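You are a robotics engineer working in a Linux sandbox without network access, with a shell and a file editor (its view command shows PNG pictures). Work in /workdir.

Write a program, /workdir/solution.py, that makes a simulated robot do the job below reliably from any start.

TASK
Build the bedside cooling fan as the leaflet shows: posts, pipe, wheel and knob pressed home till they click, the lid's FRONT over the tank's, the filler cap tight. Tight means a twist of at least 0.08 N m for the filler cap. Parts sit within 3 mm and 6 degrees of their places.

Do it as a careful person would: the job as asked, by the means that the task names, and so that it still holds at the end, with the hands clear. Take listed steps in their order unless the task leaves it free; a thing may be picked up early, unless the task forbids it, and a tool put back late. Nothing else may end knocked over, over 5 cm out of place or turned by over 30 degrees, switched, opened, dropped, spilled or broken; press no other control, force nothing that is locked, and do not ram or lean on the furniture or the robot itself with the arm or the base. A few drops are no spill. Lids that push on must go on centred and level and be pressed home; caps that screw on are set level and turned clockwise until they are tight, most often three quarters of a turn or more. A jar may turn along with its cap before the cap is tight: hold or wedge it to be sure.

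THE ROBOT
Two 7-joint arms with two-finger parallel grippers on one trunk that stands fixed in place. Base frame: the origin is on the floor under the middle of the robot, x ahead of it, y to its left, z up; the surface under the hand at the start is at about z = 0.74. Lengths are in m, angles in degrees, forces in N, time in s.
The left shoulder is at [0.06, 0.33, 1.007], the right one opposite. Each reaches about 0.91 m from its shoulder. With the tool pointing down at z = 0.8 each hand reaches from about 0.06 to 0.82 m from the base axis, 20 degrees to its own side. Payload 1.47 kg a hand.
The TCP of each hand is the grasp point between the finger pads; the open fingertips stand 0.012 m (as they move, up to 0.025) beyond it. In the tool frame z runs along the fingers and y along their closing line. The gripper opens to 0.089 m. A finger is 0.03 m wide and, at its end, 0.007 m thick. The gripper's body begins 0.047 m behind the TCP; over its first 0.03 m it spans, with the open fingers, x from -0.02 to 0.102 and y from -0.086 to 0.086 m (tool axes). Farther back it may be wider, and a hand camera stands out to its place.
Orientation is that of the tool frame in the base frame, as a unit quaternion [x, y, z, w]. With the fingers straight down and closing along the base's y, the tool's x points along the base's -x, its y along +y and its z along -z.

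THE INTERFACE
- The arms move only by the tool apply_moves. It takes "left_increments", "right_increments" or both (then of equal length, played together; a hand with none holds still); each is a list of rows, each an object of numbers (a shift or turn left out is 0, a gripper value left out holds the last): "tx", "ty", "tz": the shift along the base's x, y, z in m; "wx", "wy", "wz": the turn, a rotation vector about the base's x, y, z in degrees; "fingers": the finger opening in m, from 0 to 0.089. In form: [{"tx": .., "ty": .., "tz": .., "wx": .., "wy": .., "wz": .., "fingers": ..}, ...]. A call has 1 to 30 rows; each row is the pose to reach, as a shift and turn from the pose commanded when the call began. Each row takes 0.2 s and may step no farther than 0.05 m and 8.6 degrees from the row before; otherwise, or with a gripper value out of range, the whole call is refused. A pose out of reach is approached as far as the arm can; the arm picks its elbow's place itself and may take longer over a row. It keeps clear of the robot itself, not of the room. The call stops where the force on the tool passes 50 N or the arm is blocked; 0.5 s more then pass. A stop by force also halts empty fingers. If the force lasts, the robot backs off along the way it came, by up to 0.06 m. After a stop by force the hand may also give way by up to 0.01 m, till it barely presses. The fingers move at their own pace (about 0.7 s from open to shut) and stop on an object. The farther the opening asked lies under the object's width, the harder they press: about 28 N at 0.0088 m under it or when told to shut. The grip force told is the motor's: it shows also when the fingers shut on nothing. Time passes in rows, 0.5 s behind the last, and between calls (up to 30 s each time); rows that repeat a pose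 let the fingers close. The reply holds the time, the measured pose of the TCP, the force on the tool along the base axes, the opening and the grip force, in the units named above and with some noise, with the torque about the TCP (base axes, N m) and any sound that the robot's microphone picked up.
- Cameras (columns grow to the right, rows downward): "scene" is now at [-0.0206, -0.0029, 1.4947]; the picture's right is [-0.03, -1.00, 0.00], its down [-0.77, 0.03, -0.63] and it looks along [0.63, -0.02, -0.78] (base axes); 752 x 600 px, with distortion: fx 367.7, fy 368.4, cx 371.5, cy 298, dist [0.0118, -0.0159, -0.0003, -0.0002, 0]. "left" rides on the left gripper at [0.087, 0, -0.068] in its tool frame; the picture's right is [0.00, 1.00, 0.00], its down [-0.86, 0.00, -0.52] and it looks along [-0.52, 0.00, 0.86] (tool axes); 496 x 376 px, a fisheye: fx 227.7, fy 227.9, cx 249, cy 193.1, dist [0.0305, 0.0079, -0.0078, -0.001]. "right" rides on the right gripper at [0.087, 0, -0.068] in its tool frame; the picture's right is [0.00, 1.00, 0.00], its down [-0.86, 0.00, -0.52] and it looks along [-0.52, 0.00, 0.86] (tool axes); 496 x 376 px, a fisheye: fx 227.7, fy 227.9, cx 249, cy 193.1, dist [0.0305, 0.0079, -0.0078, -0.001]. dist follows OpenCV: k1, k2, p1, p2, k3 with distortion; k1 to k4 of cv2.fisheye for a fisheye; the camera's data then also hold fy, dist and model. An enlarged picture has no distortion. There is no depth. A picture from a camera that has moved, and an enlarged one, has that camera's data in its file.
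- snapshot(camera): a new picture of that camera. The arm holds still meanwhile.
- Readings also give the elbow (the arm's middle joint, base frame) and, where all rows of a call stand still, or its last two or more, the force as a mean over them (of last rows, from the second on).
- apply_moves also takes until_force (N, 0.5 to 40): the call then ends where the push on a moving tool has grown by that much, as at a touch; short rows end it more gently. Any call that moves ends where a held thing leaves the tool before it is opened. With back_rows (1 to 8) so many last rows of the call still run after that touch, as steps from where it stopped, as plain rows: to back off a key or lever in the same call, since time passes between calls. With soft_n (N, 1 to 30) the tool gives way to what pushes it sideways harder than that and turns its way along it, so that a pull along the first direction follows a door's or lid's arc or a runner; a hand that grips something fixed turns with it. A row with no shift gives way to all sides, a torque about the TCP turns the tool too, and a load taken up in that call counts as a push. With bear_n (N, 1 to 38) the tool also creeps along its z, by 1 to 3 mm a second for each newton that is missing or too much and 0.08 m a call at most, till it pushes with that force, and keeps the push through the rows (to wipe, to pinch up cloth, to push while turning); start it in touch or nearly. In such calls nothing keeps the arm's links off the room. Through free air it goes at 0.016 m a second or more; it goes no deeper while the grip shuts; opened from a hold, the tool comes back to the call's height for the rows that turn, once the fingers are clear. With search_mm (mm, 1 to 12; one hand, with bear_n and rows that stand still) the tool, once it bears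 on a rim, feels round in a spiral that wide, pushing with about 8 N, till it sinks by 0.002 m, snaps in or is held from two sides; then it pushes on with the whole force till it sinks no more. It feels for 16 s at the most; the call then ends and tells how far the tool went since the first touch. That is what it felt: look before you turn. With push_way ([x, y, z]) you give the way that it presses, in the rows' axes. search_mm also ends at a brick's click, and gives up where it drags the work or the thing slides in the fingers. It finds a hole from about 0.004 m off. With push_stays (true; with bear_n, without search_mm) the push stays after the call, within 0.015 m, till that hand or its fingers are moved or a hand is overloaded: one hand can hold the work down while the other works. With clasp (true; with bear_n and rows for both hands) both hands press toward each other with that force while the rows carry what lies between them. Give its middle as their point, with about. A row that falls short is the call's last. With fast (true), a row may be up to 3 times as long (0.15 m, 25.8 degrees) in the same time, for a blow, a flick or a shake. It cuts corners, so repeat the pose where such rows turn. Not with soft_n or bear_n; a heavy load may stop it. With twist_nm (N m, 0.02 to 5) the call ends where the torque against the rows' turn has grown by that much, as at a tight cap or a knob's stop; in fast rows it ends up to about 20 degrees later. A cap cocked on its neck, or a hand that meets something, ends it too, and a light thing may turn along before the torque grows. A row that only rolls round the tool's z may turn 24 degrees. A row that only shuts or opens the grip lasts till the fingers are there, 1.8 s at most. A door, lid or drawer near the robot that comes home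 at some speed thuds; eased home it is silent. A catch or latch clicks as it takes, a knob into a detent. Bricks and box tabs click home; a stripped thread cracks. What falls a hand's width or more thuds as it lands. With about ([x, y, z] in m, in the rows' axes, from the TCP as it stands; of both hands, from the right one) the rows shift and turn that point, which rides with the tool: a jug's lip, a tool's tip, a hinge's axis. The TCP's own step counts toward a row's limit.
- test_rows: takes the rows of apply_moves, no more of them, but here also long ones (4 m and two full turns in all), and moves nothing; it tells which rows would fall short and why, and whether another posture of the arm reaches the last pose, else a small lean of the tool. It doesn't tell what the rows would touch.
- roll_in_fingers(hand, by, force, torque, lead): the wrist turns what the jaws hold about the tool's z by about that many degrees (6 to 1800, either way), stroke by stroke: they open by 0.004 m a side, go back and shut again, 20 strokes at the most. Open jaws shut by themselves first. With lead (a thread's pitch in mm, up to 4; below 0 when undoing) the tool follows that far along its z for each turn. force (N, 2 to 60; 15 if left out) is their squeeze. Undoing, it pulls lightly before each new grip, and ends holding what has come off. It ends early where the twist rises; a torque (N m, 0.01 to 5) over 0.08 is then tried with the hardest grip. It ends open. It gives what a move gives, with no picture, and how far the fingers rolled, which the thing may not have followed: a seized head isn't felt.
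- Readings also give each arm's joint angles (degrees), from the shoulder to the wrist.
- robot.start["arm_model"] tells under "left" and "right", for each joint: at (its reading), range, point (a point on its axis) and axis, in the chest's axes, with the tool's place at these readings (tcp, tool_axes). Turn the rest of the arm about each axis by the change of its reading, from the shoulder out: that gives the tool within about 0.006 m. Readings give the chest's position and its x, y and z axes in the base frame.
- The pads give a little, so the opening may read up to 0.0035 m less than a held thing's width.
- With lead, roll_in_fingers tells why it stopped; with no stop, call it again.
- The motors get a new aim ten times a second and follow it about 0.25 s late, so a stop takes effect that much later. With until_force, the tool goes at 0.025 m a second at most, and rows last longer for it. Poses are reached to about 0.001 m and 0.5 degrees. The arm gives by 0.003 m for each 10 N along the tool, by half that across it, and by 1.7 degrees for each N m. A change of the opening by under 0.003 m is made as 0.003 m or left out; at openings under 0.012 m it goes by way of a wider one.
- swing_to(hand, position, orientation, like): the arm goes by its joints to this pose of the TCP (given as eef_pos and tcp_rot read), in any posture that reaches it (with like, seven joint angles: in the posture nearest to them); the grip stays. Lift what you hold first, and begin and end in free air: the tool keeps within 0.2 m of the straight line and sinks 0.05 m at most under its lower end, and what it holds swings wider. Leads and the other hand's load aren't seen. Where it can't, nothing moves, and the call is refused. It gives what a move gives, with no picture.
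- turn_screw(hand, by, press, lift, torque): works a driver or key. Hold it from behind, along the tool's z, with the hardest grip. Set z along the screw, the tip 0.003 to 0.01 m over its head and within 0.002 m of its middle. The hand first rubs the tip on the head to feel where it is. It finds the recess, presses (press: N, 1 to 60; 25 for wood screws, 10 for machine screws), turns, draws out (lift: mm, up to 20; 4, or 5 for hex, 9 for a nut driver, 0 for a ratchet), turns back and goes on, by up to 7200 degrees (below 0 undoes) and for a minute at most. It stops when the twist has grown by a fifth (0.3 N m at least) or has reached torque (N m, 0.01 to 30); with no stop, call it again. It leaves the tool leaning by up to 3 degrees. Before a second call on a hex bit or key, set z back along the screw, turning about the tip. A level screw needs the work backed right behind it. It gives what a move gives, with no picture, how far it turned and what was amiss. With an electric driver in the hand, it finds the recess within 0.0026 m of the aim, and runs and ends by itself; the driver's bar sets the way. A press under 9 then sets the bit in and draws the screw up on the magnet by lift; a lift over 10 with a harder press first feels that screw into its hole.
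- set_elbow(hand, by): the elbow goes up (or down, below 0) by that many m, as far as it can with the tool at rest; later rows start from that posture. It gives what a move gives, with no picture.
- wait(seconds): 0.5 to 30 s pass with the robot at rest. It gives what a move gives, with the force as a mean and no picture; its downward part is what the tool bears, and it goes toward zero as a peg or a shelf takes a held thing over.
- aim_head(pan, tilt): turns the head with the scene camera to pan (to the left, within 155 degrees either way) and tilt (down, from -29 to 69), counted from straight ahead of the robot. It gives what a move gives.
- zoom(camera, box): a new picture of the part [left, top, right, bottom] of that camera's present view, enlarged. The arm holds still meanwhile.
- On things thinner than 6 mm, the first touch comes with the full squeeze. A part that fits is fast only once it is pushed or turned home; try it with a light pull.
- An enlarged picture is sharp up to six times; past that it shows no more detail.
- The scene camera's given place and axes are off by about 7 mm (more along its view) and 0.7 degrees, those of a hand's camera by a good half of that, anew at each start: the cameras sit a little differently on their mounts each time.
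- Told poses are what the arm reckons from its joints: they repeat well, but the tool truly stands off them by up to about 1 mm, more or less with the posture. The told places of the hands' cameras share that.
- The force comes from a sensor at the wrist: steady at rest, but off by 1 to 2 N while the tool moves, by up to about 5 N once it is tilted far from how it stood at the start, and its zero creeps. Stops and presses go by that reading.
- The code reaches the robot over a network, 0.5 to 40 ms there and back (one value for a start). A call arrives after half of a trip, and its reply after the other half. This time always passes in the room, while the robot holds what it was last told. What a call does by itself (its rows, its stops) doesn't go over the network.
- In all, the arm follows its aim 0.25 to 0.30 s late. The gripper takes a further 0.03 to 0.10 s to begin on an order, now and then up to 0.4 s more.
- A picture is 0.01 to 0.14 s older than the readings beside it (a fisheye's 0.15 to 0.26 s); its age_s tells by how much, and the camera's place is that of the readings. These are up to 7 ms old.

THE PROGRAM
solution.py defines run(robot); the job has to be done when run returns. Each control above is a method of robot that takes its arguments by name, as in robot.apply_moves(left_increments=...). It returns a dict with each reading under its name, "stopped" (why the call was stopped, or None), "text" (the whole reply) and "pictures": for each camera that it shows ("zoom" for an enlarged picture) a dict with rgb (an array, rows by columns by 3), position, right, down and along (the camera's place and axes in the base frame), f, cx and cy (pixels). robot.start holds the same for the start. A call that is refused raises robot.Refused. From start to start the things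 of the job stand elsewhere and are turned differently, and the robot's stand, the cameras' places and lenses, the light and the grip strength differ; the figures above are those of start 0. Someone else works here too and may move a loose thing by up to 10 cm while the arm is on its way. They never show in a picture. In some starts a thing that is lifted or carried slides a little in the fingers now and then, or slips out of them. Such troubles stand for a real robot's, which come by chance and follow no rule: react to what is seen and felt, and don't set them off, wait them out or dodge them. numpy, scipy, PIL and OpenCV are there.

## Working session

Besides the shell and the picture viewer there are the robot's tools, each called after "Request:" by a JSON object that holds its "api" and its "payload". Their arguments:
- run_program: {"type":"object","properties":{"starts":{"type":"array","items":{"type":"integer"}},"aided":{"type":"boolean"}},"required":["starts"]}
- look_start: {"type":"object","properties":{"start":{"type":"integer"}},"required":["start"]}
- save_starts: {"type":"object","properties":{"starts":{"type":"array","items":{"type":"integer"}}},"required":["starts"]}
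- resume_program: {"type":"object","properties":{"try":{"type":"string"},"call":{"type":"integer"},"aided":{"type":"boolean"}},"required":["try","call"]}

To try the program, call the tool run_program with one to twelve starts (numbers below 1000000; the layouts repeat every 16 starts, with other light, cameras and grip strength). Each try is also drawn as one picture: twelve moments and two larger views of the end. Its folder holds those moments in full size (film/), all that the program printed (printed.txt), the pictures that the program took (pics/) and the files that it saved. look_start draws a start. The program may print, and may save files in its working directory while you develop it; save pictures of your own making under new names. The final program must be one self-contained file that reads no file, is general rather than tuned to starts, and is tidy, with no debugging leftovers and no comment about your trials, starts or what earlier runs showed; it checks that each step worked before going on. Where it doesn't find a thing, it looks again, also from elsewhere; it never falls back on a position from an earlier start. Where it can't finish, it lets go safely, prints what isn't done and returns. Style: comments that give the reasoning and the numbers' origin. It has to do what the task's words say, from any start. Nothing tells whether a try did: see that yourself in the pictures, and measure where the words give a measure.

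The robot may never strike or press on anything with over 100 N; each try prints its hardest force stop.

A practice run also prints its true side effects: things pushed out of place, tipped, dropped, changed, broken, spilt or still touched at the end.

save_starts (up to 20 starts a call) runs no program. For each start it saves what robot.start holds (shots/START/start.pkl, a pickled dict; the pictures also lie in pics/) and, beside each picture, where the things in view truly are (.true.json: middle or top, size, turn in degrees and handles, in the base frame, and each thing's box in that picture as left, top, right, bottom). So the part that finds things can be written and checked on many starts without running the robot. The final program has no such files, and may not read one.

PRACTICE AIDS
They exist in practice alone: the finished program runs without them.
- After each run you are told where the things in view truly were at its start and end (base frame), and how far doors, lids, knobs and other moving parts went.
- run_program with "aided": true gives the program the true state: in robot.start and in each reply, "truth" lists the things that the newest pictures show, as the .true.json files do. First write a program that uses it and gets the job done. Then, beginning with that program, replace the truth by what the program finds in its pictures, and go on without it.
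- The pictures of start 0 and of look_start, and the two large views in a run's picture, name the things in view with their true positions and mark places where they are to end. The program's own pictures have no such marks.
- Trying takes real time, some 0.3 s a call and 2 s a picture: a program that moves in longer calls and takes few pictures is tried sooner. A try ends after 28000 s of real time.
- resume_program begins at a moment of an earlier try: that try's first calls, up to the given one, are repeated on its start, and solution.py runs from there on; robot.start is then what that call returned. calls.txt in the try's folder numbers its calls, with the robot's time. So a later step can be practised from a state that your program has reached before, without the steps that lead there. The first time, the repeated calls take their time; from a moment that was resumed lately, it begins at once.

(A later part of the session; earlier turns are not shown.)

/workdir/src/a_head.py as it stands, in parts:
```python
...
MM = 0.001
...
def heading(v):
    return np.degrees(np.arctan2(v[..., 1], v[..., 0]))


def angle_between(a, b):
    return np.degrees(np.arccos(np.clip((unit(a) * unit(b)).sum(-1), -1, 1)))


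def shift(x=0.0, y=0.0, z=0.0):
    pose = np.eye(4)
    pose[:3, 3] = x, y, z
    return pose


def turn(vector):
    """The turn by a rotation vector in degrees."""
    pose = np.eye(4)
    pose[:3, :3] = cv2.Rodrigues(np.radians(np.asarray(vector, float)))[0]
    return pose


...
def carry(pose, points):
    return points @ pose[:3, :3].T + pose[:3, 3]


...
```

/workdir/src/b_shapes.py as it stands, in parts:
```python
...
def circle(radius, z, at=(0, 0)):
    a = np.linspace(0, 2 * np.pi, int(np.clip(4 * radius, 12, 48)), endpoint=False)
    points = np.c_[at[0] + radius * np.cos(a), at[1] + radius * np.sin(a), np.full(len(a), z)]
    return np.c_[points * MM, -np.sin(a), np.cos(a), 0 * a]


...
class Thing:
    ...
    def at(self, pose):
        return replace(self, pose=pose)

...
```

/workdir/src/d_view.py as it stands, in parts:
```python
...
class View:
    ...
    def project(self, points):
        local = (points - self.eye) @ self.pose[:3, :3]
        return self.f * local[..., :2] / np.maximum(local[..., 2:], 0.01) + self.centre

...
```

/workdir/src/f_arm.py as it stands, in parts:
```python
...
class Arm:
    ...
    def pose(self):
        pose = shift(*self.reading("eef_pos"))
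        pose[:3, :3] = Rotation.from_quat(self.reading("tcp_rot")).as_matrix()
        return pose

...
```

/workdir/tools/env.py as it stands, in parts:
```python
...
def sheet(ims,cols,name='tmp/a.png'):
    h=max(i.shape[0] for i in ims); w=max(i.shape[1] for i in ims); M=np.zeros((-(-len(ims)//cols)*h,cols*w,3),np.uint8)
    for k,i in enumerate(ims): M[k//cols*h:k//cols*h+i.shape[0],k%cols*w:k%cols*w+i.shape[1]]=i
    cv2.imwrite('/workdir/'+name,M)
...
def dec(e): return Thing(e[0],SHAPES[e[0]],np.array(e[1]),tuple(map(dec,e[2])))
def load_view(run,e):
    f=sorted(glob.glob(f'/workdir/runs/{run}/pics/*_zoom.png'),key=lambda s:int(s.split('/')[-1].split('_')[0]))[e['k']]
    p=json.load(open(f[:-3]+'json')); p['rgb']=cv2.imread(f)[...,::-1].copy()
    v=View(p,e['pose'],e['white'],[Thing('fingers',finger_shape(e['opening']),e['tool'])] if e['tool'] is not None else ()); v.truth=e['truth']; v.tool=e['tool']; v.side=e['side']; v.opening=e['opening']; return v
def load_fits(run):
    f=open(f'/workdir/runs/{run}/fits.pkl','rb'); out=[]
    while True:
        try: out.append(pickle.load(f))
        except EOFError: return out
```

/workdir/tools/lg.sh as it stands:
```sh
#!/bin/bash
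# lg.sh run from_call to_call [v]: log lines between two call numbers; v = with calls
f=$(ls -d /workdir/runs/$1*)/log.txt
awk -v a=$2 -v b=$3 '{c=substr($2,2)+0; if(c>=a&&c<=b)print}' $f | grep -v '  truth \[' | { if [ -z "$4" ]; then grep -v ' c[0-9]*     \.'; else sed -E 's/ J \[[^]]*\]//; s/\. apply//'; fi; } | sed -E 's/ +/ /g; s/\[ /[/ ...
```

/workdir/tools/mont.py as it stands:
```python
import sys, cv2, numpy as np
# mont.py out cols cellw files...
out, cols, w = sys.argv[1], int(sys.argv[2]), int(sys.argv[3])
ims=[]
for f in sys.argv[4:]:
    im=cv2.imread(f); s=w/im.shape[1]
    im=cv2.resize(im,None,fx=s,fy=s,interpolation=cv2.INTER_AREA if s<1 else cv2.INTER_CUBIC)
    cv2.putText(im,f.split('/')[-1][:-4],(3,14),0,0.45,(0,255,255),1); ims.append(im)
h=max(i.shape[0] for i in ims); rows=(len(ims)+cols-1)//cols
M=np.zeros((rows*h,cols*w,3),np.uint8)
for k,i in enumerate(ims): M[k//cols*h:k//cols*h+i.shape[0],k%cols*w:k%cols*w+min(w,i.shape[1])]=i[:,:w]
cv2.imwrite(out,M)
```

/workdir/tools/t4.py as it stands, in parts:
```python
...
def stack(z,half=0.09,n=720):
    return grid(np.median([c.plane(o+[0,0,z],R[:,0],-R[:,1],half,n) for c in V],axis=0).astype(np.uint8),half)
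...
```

View /workdir/tmp/a.png

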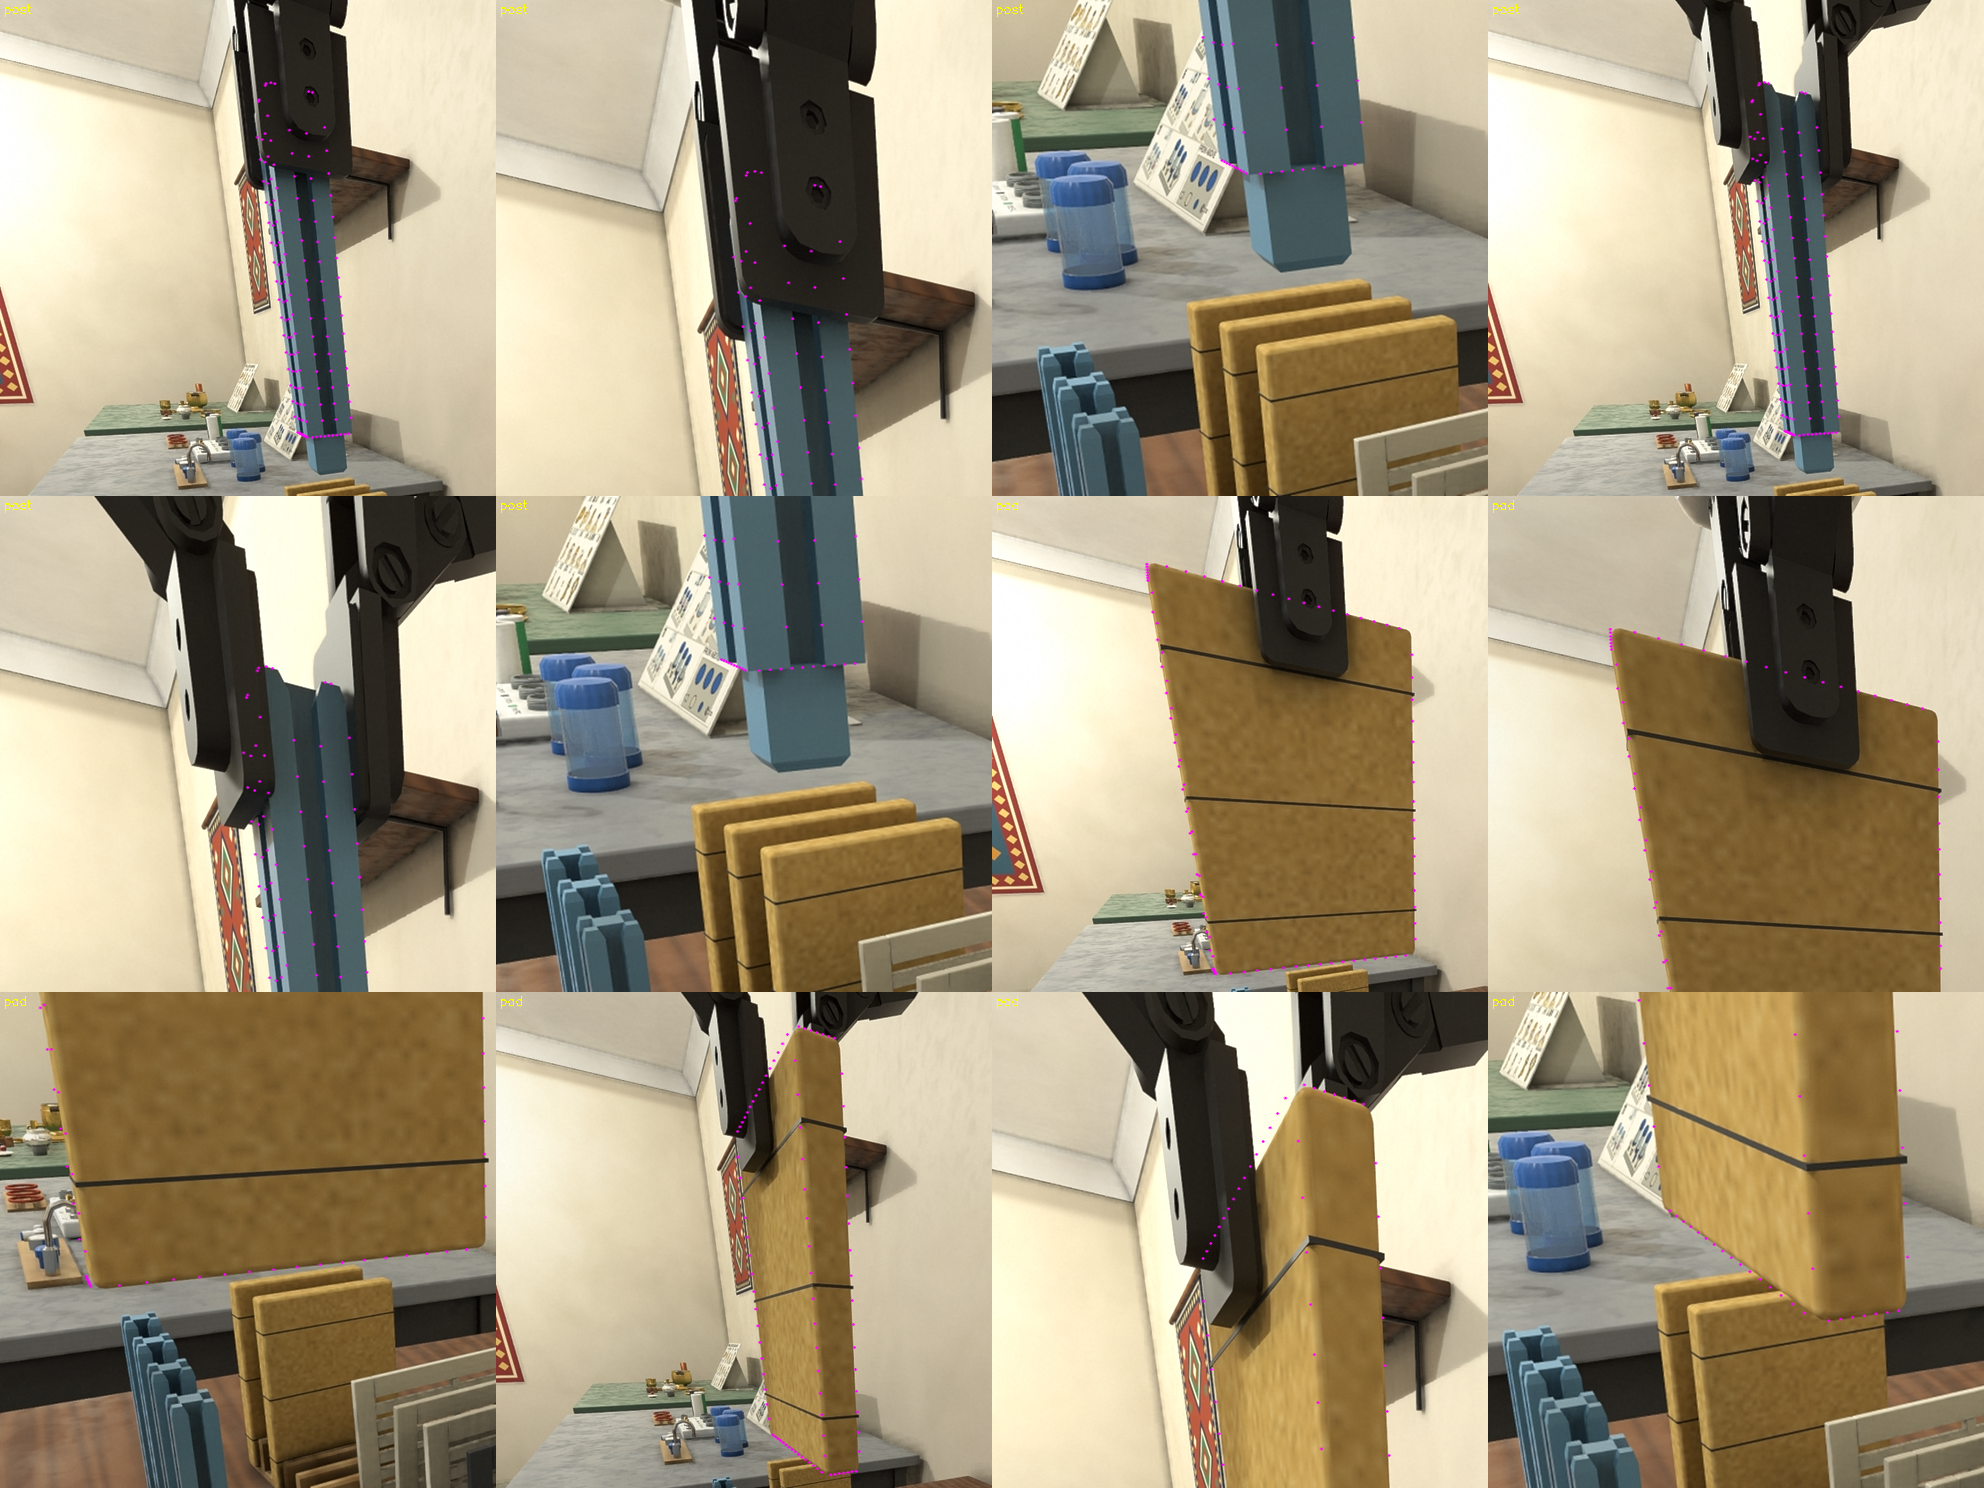

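```bash
cd /workdir && cat > tools/t16.py <<'E'
from env import *
def ortho(v,P,xs,zs,k,text):
    X_=np.arange(xs[0],xs[1],1/k); Z_=np.arange(zs[1],zs[0],-1/k)
    G=np.stack([*np.meshgrid(X_,Z_)],-1); G=np.stack([G[...,0],0*G[...,0],G[...,1]],-1)*MM
    im=cv2.remap(v.rgb[...,::-1].copy(),v.project(carry(P,G)).astype(np.float32),None,cv2.INTER_CUBIC)
    for x in range(-100,101,5):
        for z in range(-20,160,5):
            cv2.circle(im,(int((x-xs[0])*k*16),int((zs[1]-z)*k*16)),20 if (x%10==0 and z%10==0 and (x==0 or z==0)) else 8,(255,0,255),-1,cv2.LINE_AA,4)
    cv2.putText(im,text,(3,13),0,0.45,(0,0,255),1); return im
ims=[]
for run,sel in (('014_start28',dict(pad=7.5,panel=2,grille=2)),('014_start17',dict(knob=0,cap=0,wheel=0))):
  seen=set()
  for f in load_fits(run):
    n=f['thing'][0]
    if f['args'][0]==(4,4,4) and n in sel and n not in seen:
        seen.add(n); t=dec(f['thing']).at(f['result']); v=load_view(run,f['views'][0]); e=carry(t.inward,v.eye)
        if sel[n]: ims.append(ortho(v,t.pose@shift(y=np.sign(e[1])*sel[n]*MM),(-72,72),(-5,142),3.4,n))
        else:
            h=36 if n=='wheel' else 22
            ims.append(ortho(v,t.pose@turn((heading(e)+90)*Z),(-h,h),(-h+t.shape.height*500,h+t.shape.height*500),245/h,n+' el %.0f'%(90-angle_between(e,Z))))
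sheet(ims,3)
E
python3 tools/t16.py
```

```text
(no output)
```

View /workdir/tmp/a.png

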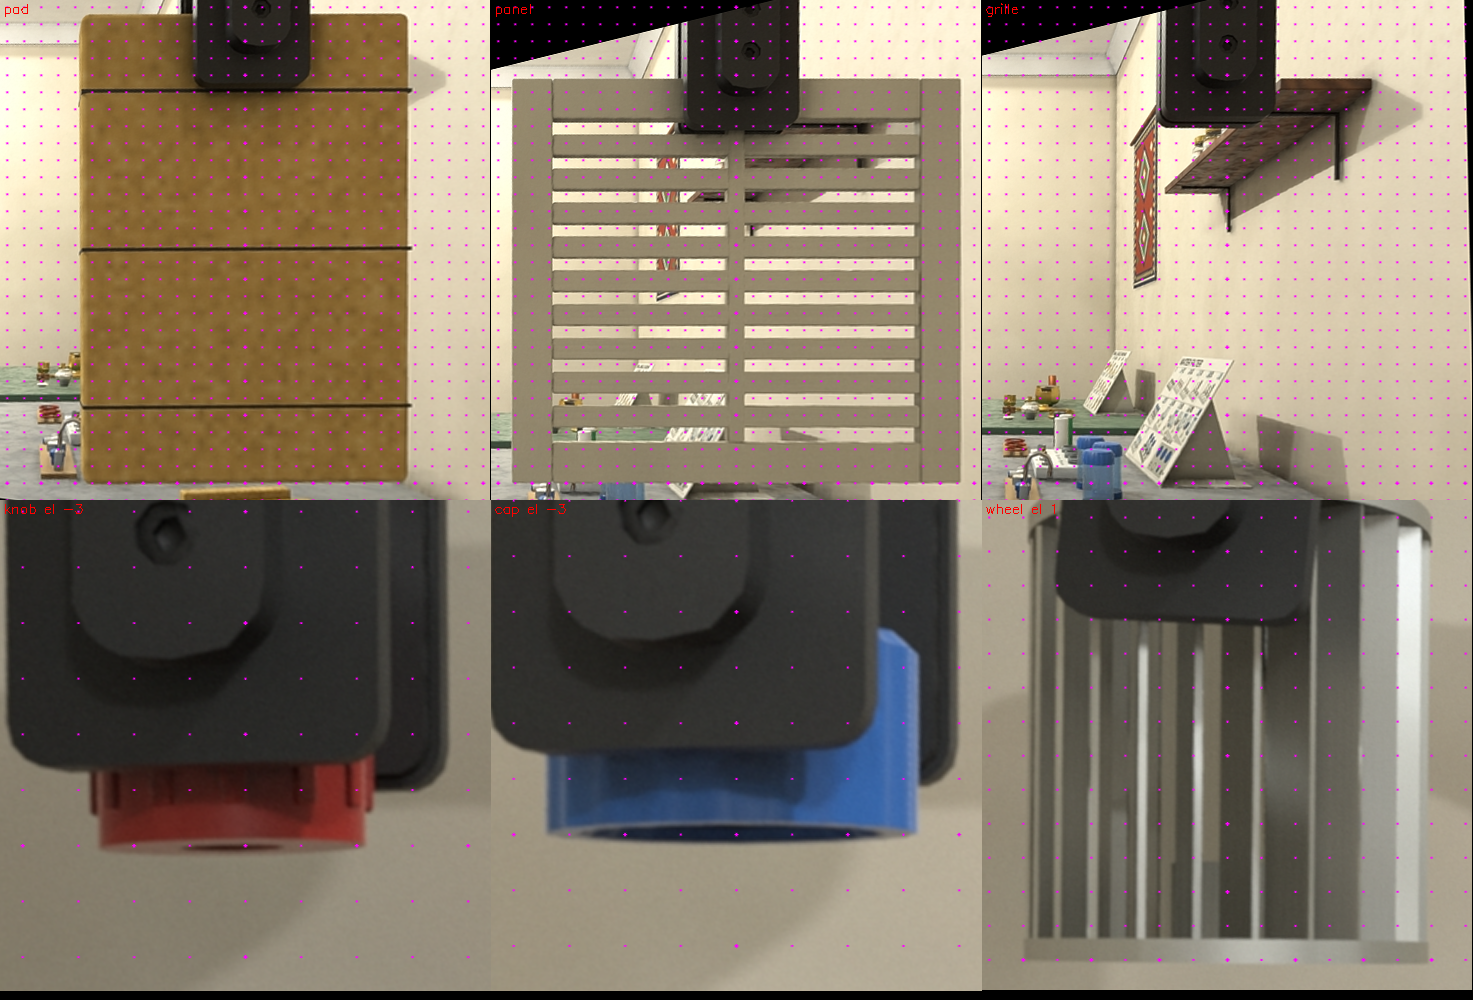

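```bash
cd /workdir && grep -n "take grille\|take panel" runs/014_start28/log.txt; tools/lg.sh 014_start28 190 212 v; grep "locate.* panel (\|locate.* pad (\|locate.* post (" runs/014_start28/log.txt | cut -c1-170| sed -E 's/ +/ /g'; cd runs/014_start28;  python3 ../../tools/mont.py ../../tmp/a.png 2 800 $(ls v*_panel.jpg | sed -n 2p) $(ls v*_grille.jpg | sed -n 2p)
```

```text
173: 253.4 c148 take panel left merit 2.00 lean 0.00 [  0.     0.   127.67]
219: 322.4 c197 take grille left merit 1.95 lean 0.00 [  0.     0.   127.67]
 314.4 c190 l 1 [672.7 361.4 874.4] F [0.0, -0.1, 0.7] T [0.02, -0.01, 0.0] w 12.10 
 315.8 c191 l 4 [672.8 362.6 925.5] F [-0.1, 0.0, 0.4] T [0.02, -0.04, 0.0] w 12.10 
 318.4 c192 l 10 [691.3 170.3 973.5] F [0.1, 0.2, 0.9] T [-0.02, 0.04, 0.0] w 43.90 
 321.2 c195 l 5 [681.6 244.8 944.] F [0.3, -0.1, 0.5] T [0.03, 0.06, -0.01] w 43.90 
 322.4 c197 locate#46 grille (20, 20, 0) L 0.55 [0.57 0.41] d [-2. -0.55 0.15] [-0.02 0.02 0.17] at [687.73 244.55 746.15] 0.4s
 322.4 c197 locate#47 grille (5, 5, 6) L 0.63 [0.65 0.64] d [-0.38 1.81 -0.68] [-2.44 -0.24 0.24] at [687.61 243.82 745.52] 1.1s
 322.4 c197 take grille left merit 1.95 lean 0.00 [0. 0. 127.67]
 325.3 c198 l 4 [686.8 252.2 942.2] F [0.3, -0.3, 0.5] T [0.06, 0.04, 0.0] w 18.00 
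 326.2 c199 l 2 [687. 251.2 919.1] F [0.4, 0.1, 0.6] T [0.0, 0.04, 0.0] w 18.00 
 329.1 c200 l 12 u [687. 249.6 872.7] F [0.2, -0.2, 0.6] T [0.02, 0.02, 0.0] w 18.00 
 329.9 c201 l 1 [687.2 248.8 872.8] F [0.3, -0.1, 0.5] T [0.02, 0.03, -0.02] w 18.00 
 330.6 c202 l 1 [686.8 250.1 872.6] F [0.1, 0.1, 0.7] T [-0.01, 0.01, -0.01] w 18.00 
 331.3 c203 l 1 [687. 249. 873.8] F [0.2, -0.1, 0.5] T [0.01, 0.03, -0.01] w 18.00 
 332.4 c204 l 1 [687. 249. 873.8] F [0.3, -0.1, 0.5] T [0.01, 0.05, -0.01] w 4.30 
 333.9 c205 l 5 [687.1 249.3 914.5] F [0.4, 0.1, 0.7] T [0.0, 0.06, -0.02] w 0.00 in row 5 (left hand): the held thing left the tool 
 337.6 c206 l 16 [520.2 119.1 1130.3] F [0.4, 0.0, 0.5] T [0.01, 0.07, 0.0] w 0.00 
 338.8 c208 locate#48 grille (1, 1, 1) L 0.18 [0.17 0.19] d [-1.58 -0.51 0.1] [-0.04 -0.03 -0.55] at [518.65 119.05 1002.73] 0.1s
 339.9 c210 locate#49 grille (1, 1, 1) L 0.17 [0.22 0.11] d [-0.46 -0.65 -0.07] [-0.09 1.06 -0.12] at [518.64 118.87 1002.57] 0.1s
 344.4 c211 r 19 [524.4 -287.6 1099.6] F [0.1, 1.1, -0.2] T [-0.04, 0.01, -0.11] w 88.70 
 348.6 c212 r 18 [504.7 -33.2 968.3] F [0.2, 0.7, -0.2] T [0.06, 0.04, -0.05] w 88.70 
 115.3 c49 locate#22 post (20, 20, 0) L 0.84 [0.77 0.91] d [-7.71 -0.12 0.43] [-0.06 -0.02 -0.35] at [516.13 314.39 748.43] 0.2s
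 115.3 c49 locate#23 post (5, 5, 6) L 0.85 [0.77 0.92] d [-0.12 -0.04 2.01] [-0.13 1.42 0.19] at [514.3 314.2 750.46] 0.7s
 132.0 c61 locate#24 post (1, 1, 1) L 0.84 [0.75 0.92] d [ 1.89 0.09 -1.16] [-0. -0.69 -0.28] at [523.16 119.58 993.26] 0.1s
 133.3 c63 locate#25 post (1, 1, 1) L 0.81 [0.73 0.9 ] d [ 0.13 -0.03 0.4 ] [ 0.17 -0.19 -0.11] at [520.81 119.67 994.81] 0.1s
 145.3 c71 locate#26 post (4, 4, 4) L 0.78 [0.78 0.95] d [ 0.91 -0.49 -2.87] [ 0.27 -1.77 -0.38] at [523.48 119.33 991.59] 0.4s
 150.8 c74 locate#27 post (1, 1, 1) L 0.79 [0.7 0.88] d [ 0.02 -1.73 -1.33] [-0.83 -0.3 -0.62] at [521.14 117.87 993.69] 0.1s
 152.0 c76 locate#28 post (1, 1, 1) L 0.79 [0.69 0.89] d [ 0.08 -0.1 0.37] [-0.22 -0.23 -0.11] at [521.13 120.22 995.38] 0.1s
 155.5 c82 locate#29 post (4, 4, 4) L 0.85 [0.78 0.98] d [ 0.81 -1.46 -2.77] [-1.05 -0.33 -0.53] at [521.98 117.86 992.26] 0.4s
 181.9 c97 locate#30 pad (20, 20, 0) L 0.75 [0.74 0.75] d [ 0.97 6.79 -1.2 ] [-0.01 0.06 -0.11] at [640.29 439.14 744.8 ] 0.4s
 181.9 c97 locate#31 pad (5, 5, 6) L 0.75 [0.74 0.75] d [-0.08 0.05 -0.3 ] [ 0.02 0.05 -0.03] at [640.15 439.2 744.5 ] 1.1s
 199.0 c108 locate#32 pad (1, 1, 1) L 0.74 [0.62 0.87] d [-1. -0.2 -0.65] [-0.17 -1.35 0.3 ] at [519.63 119. 994.09] 0.1s
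 200.3 c110 locate#33 pad (1, 1, 1) L 0.77 [0.63 0.91] d [-0.34 -0.02 -2.09] [-0.32 -0.49 -0.19] at [519.25 118.99 992.64] 0.1s
 212.3 c118 locate#34 pad (4, 4, 4) L 0.86 [0.79 0.92] d [ 1.1 1.65 -4.87] [-0.58 0.34 -0.64] at [519.68 120.36 989.85] 0.4s
 217.6 c121 locate#35 pad (1, 1, 1) L 0.73 [0.59 0.87] d [ 0.12 0.42 -1.18] [-0.38 0.43 0.01] at [520.6 120.05 993.05] 0.1s
 218.8 c123 locate#36 pad (1, 1, 1) L 0.78 [0.66 0.9 ] d [ 0.05 0.21 -2.23] [0.01 0.02 0.07] at [521.03 120.3 991.99] 0.1s
 222.3 c129 locate#37 pad (4, 4, 4) L 0.80 [0.7 0.79] d [ 1.35 1.76 -4.39] [ 0.53 -0.49 -0.58] at [522.95 122.48 989.84] 0.4s
 253.4 c148 locate#38 panel (20, 20, 0) L 0.72 [0.65 0.69] d [-3.86 3.39 -0.06] [ 0.09 -0.02 0.44] at [671.85 361.73 745.94] 0.5s
 253.4 c148 locate#39 panel (5, 5, 6) L 0.77 [0.75 0.81] d [ 0.53 -2.5 0.23] [-2.36 -0.34 0. ] at [672.74 356.78 746.22] 1.2s
 270.5 c159 locate#40 panel (1, 1, 1) L 0.65 [0.76 0.54] d [ 0.38 0.16 -0.4 ] [ 0.23 -0.2 -0.11] at [ 520.29 120.13 1001.53] 0.2s
 271.7 c161 locate#41 panel (1, 1, 1) L 0.73 [0.79 0.66] d [0.44 0.22 0.58] [ 0.28 -0.16 0.01] at [ 520.3 120.25 1002.51] 0.1s
 283.7 c169 locate#42 panel (4, 4, 4) L 0.61 [0.76 0.43] d [ 1.26 -0.48 -0.18] [ 0.18 -0.12 -0.16] at [ 521.09 119.45 1001.75] 0.4s
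 288.9 c172 locate#43 panel (1, 1, 1) L 0.70 [0.74 0.66] d [ 0.28 -0.16 -0.29] [-0.13 -0.51 0.01] at [ 521.19 118.17 1002.14] 0.1s
 290.1 c174 locate#44 panel (1, 1, 1) L 0.77 [0.75 0.8 ] d [-0.03 -0.24 0.2 ] [-0.04 -0.34 0.17] at [ 520.71 118.18 1002.63] 0.1s
 293.7 c180 locate#45 panel (4, 4, 4) L 0.64 [0.72 0.34] d [ 0.69 -0.05 -0.09] [-0.09 -0.04 -0.04] at [ 521.12 118.31 1002.34] 0.4s
```

View /workdir/tmp/a.png

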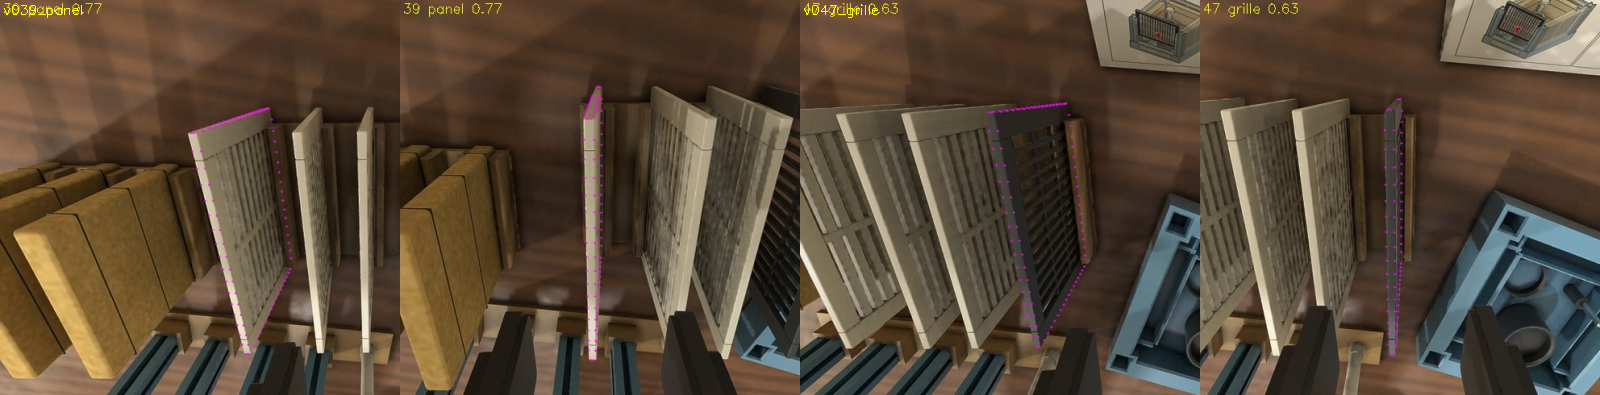

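```bash
cd /workdir
cat > tools/t17.py <<'E'
from env import *
run='014_start28'; F={f['n']:f for f in load_fits(run)}; ims=[]
def ortho(v,P,h,k,text):
    g=np.arange(-h,h,1/k); G=np.stack([*np.meshgrid(g,-g)],-1); G=np.stack([G[...,0],G[...,1],0*G[...,0]],-1)*MM
    im=cv2.remap(v.rgb[...,::-1].copy(),v.project(carry(P,G)).astype(np.float32),None,cv2.INTER_CUBIC); im=cv2.convertScaleAbs(im,alpha=1.6)
    for x in range(-h,h+1,2):
        for z in range(-h,h+1,2): cv2.circle(im,(int((x+h)*k*16),int((h-z)*k*16)),24 if x%10==0 and z%10==0 else 8,(255,0,255),-1,cv2.LINE_AA,4)
    cv2.putText(im,text,(3,13),0,0.45,(0,255,255),1); return im
f=F[22]; v=load_view(run,f['views'][0]); t=dec(f['thing']).at(f['result'])
ims.append(ortho(v,t.pose@shift(z=0.138),16,14,'top'))
f=F[29]; v=load_view(run,f['views'][1]); t=dec(f['thing']).at(f['result']); e=carry(t.inward,v.eye); a=round((heading(e)+90)/90)*90
ims.append(ortho(v,t.pose@turn(a*Z)@shift(0,-0.010,0.128)@turn(90*X),16,14,'side z128'))
v=load_view(run,f['views'][2]); ims.append(ortho(v,t.pose@turn(a*Z)@shift(0,-0.010,0.018)@turn(90*X),16,14,'side z18'))
sheet(ims,3)
E
python3 tools/t17.py
```

```text
(no output)
```

View /workdir/tmp/a.png

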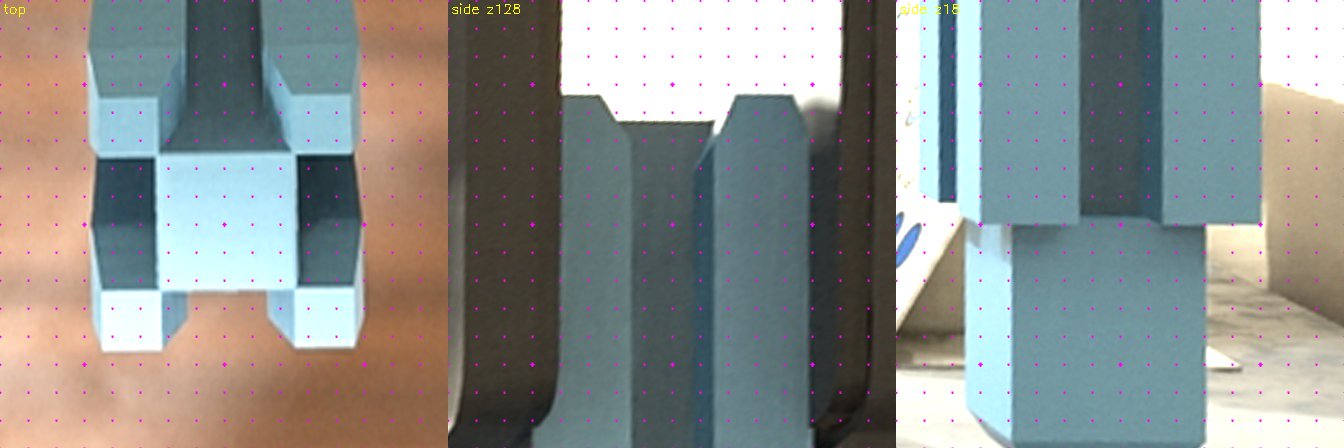

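```bash
cd /workdir && tools/lg.sh 013_start20 553 600 v | grep -v " l 1 \| r 1 " | cut -c1-140; echo; tools/lg.sh 013_start20 376 441 v | grep -v " l 1 \| r 1 \|in row [34] " | cut -c1-140; tools/lg.sh 013_start17 195 216 | grep "pipe (\|tank ("
```

```text
 870.5 c553 l 6 [683.5 311.1 943.8] F [0.2, -0.2, 0.0] T [0.03, 0.05, -0.01] w 44.40 
 871.6 c555 locate#144 panel (20, 20, 0) L 0.70 [0.63 0.75] d [5.15 9.18 -0.28] [0.03 -0.06 -2.36] at [704.38 320.73 745.72] 0.3s
 871.6 c555 locate#145 panel (5, 5, 6) L 0.72 [0.69 0.79] d [-0.28 -2.37 -0.09] [-2.32 0.22 0.04] at [703.87 315.95 745.68] 1.1s
 871.6 c555 take panel left merit 1.81 lean 10.00 [-3.26 0. 129.47]
 874.2 c556 l 3 [689.8 324.5 943.7] F [0.2, 0.1, 0.1] T [-0.01, 0.05, -0.02] w 18.50 
 875.2 c557 l 2 [692.6 323. 919.1] F [0.3, -0.1, 0.2] T [0.01, 0.05, -0.02] w 18.50 
 878.9 c559 l 12 u [701.2 321.2 874.7] F [0.2, -0.1, -0.2] T [0.02, 0.05, -0.01] w 18.50 
 882.4 c562 l 5 [700.3 322.1 914.9] F [0.2, 0.0, -0.6] T [0.0, 0.03, -0.02] w 4.40 
 882.4 c562 deliver
 887.1 c563 l 20 [613.9 47. 1044.5] F [-0.1, -0.1, -0.6] T [0.01, 0.0, -0.01] w 4.40 
 888.2 c565 locate#146 panel (5.0, 0, 10) L 0.72 [0.77 0.66] d [6.87 0.06 -3.98] [-0.06 3.02 0.42] at [613.6 34.57 920.22] 0.2s
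 888.2 c565 locate#147 tank (10, 10, 0) L 0.67 [0.61 0.73] d [0.32 0.51 0.03] [0. 0. 0.12] at [542.1 46.85 740.03] 0.1s
 892.8 c570 l 3 u [614.5 51.1 1032.] F [0.1, 0.0, -0.5] T [-0.01, 0.03, -0.02] w 4.40 
 893.9 c572 locate#148 panel (1.5, 0, 3) L 0.72 [0.77 0.67] d [-2.32 0.09 1.56] [0. -1.64 0.04] at [613.64 49.48 905.44] 0.1s
 893.9 c572 locate#149 tank (3, 3, 0) L 0.69 [0.6 0.79] d [-0.03 0.12 0.04] [0. 0. 0.04] at [542.07 46.97 740.04] 0.1s
 897.2 c575 l 25 u [613.8 51.2 1027.8] F [0.2, -0.3, 1.1] T [0.0, 0.0, -0.03] w 4.40 in row 5 (left hand): TOUCH 
 898.5 c576 l 24 u [614.3 51.2 1027.7] F [-0.1, -0.1, 0.5] T [0.06, 0.03, -0.01] w 4.40 in row 4 (left hand): TOUCH 
 901.5 c579 l 25 u [615.8 50.3 1027.6] F [0.1, 0.2, 0.1] T [0.03, 0.07, 0.0] w 4.40 in row 5 (left hand): TOUCH 
 902.7 c580 l 24 u [615.3 50.6 1027.9] F [0.2, 0.4, 0.7] T [0.09, -0.01, -0.03] w 4.40 in row 3 (left hand): TOUCH 
 905.0 c582 l 25 u [614.6 52.1 1027.5] F [-0.1, 0.0, 0.3] T [0.01, 0.04, -0.01] w 4.40 in row 5 (left hand): TOUCH 
 906.3 c583 l 24 u [614.8 52.2 1027.5] F [0.1, 0.2, 0.2] T [0.05, 0.02, -0.01] w 4.40 in row 4 (left hand): TOUCH 
 910.9 c588 l 25 u [612.3 50.5 1027.8] F [-0.2, 0.1, -0.1] T [0.01, 0.02, 0.0] w 4.40 in row 5 (left hand): TOUCH 
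 912.1 c589 l 24 u [612.5 51.3 1028.] F [0.1, 0.1, 0.5] T [0.07, 0.01, -0.02] w 4.40 in row 3 (left hand): TOUCH 
 916.8 c594 l 25 u [614.7 49.5 1027.2] F [0.3, 0.6, 1.0] T [0.13, -0.04, -0.02] w 4.40 in row 6 (left hand): TOUCH 
 918.1 c595 l 24 u [614.5 49. 1026.8] F [-0.3, 0.5, 1.2] T [0.12, 0.09, 0.01] w 4.40 in row 4 (left hand): TOUCH 
 922.7 c600 l 25 u [618.6 52.2 1027.8] F [-0.1, 0.3, 0.0] T [0.01, 0.01, -0.01] w 4.40 in row 5 (left hand): TOUCH 

 622.6 c376 r 20 [484. 237.2 950.1] F [0.1, 1.3, -0.8] T [-0.14, -0.01, -0.02] w 59.60 
 623.7 c378 locate#112 post (20, 20, 0) L 0.70 [0.68 0.72] d [-2.18 7.21 0.14] [-0.02 -0.01 0.52] at [494.21 283.43 748.14] 0.2s
 623.7 c378 locate#113 post (5, 5, 6) L 0.72 [0.74 0.71] d [0.16 0.16 4.2] [-0.13 0.31 -0.28] at [494. 283.44 752.34] 0.7s
 623.7 c378 take post right merit 1.55 lean 26.00 [-11.17 0. 138.7]
 625.9 c379 r 3 [483.2 243.3 953.6] F [0.0, 1.6, -1.0] T [-0.16, -0.01, -0.03] w 33.70 
 626.8 c380 r 2 [486.7 254. 931.5] F [-0.3, 1.4, -0.8] T [-0.14, -0.05, -0.05] w 33.70 
 630.5 c382 r 12 u [491.1 273.7 891.9] F [0.1, 1.5, -0.9] T [-0.14, 0.0, -0.03] w 33.70 
 636.1 c388 r 5 [491.7 272.2 930.3] F [0.1, 1.4, -1.6] T [-0.12, -0.02, -0.03] w 20.00 
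 636.1 c388 deliver
 640.7 c389 r 20 [611.8 -38.1 1046.4] F [-0.3, 1.0, -1.4] T [-0.08, -0.04, -0.02] w 20.00 
 641.8 c391 locate#114 post (5.0, 0, 10) L 0.75 [0.71 0.78] d [2.58 0.17 -0.48] [0.04 -0.39 0.03] at [612.65 -24.95 909.3] 0.2s
 641.8 c391 locate#115 tank (10, 10, 0) L 0.76 [0.75 0.77] d [-0.77 -0.07 0.09] [0. 0.01 0.17] at [541.43 46.2 740.09] 0.1s
 646.8 c393 r 16 u [611.8 -41. 983.3] F [0.0, 1.1, -1.3] T [-0.11, 0.0, 0.01] w 20.00 
 650.4 c394 r 15 u [611.5 -41.2 923.8] F [-0.1, 1.3, -1.0] T [-0.15, -0.01, -0.01] w 20.00 
 651.5 c396 locate#116 post (1.5, 0, 3) L 0.69 [0.67 0.72] d [-2.3 0.12 -1.6] [-0.07 -2.27 -0.02] at [612.53 -33.14 786.92] 0.1s
 651.5 c396 locate#117 tank (3, 3, 0) L 0.70 [0.69 0.71] d [-0.17 -0.11 -0.] [0. -0. -0.15] at [541.26 46.1 740.] 0.1s
 685.9 c434 r 22 u [608.7 -43.4 916.2] F [0.0, 1.2, -1.8] T [-0.07, -0.02, -0.01] w 20.00 in row 5 (right hand): TOUCH 
 688.2 c435 r 19 u [609.4 -43.2 905.1] F [0.1, 1.7, -0.8] T [-0.12, -0.05, -0.01] w 20.00 in row 9 (right hand): TOUCH 
 689.5 c436 press 38 9.16
 690.4 c437 r 2 [609.1 -44.3 904.8] F [0.1, 1.9, 5.6] T [-0.04, -0.11, -0.03] w 20.00 
 691.4 c438 r 2 [608.9 -44.3 904.6] F [-0.4, 1.5, 12.3] T [-0.06, 0.05, 0.01] w 20.00 
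 692.3 c439 r 2 [608.6 -45. 904.3] F [-1.0, 1.0, 17.9] T [-0.01, 0.06, 0.02] w 20.00 
 693.3 c440 r 2 [610.3 -42.1 903.] F [8.4, 8.8, 19.3] T [0.13, 0.05, -0.11] w 20.40 {'heard': 'snap'}
 694.5 c441 r 3 [610.7 -41.7 903.1] F [2.1, 3.7, -2.2] T [0.18, -0.3, -0.16] w 20.00 
 694.5 c441 let_go post foot in seat [-0.46 0.25 4.27] snap
 321.7 c195 locate#54 pipe (20, 20, 0) L 0.83 [0.77 0.86] d [0.2 0.66 0.48] [0.12 0.06 -0.21] at [523.57 127.98 747.79] 0.4s
 321.7 c195 locate#55 pipe (5, 5, 6) L 0.82 [0.76 0.86] d [-0.01 0.09 -0.33] [0.5 0.24 0.05] at [523.58 128.11 747.02] 1.1s
 339.5 c205 locate#56 pipe (5.0, 0, 10) L 0.59 [0.72 0.45] d [0.02 0.04 0.76] [0.04 -0.48 0.17] at [675.1 100.3 837.17] 0.2s
 339.5 c205 locate#57 tank (10, 10, 0) L 0.45 [0.5 0.41] d [0.65 0.73 0.16] [0.01 0. -0.2] at [647.75 81.98 740.16] 0.1s
 350.9 c212 locate#59 tank (12, 12, 0) L 0.77 [0.76 0.78] d [1.11 0.5 -0.3] [-0.02 0.1 -0.53] at [648.13 81.82 739.5] 0.1s
 367.4 c216 locate#67 pipe (5.0, 0, 10) L 0.58 [0.72 0.43] d [0.18 -0.13 -0.83] [0.05 -0.95 0.19] at [674.22 99.48 837.72] 0.2s
 367.4 c216 locate#68 tank (10, 10, 0) L 0.48 [0.49 0.48] d [-0.06 0.28 -0.02] [-0. -0.01 0.49] at [648.08 82.1 739.98] 0.1s
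```

```bash
cd /workdir && python3 tools/mont.py tmp/a.png 4 400 runs/013_start17/v057* runs/013_start20/v146* runs/013_start20/v147* runs/013_start20/v116*
```

```text
(no output)
```

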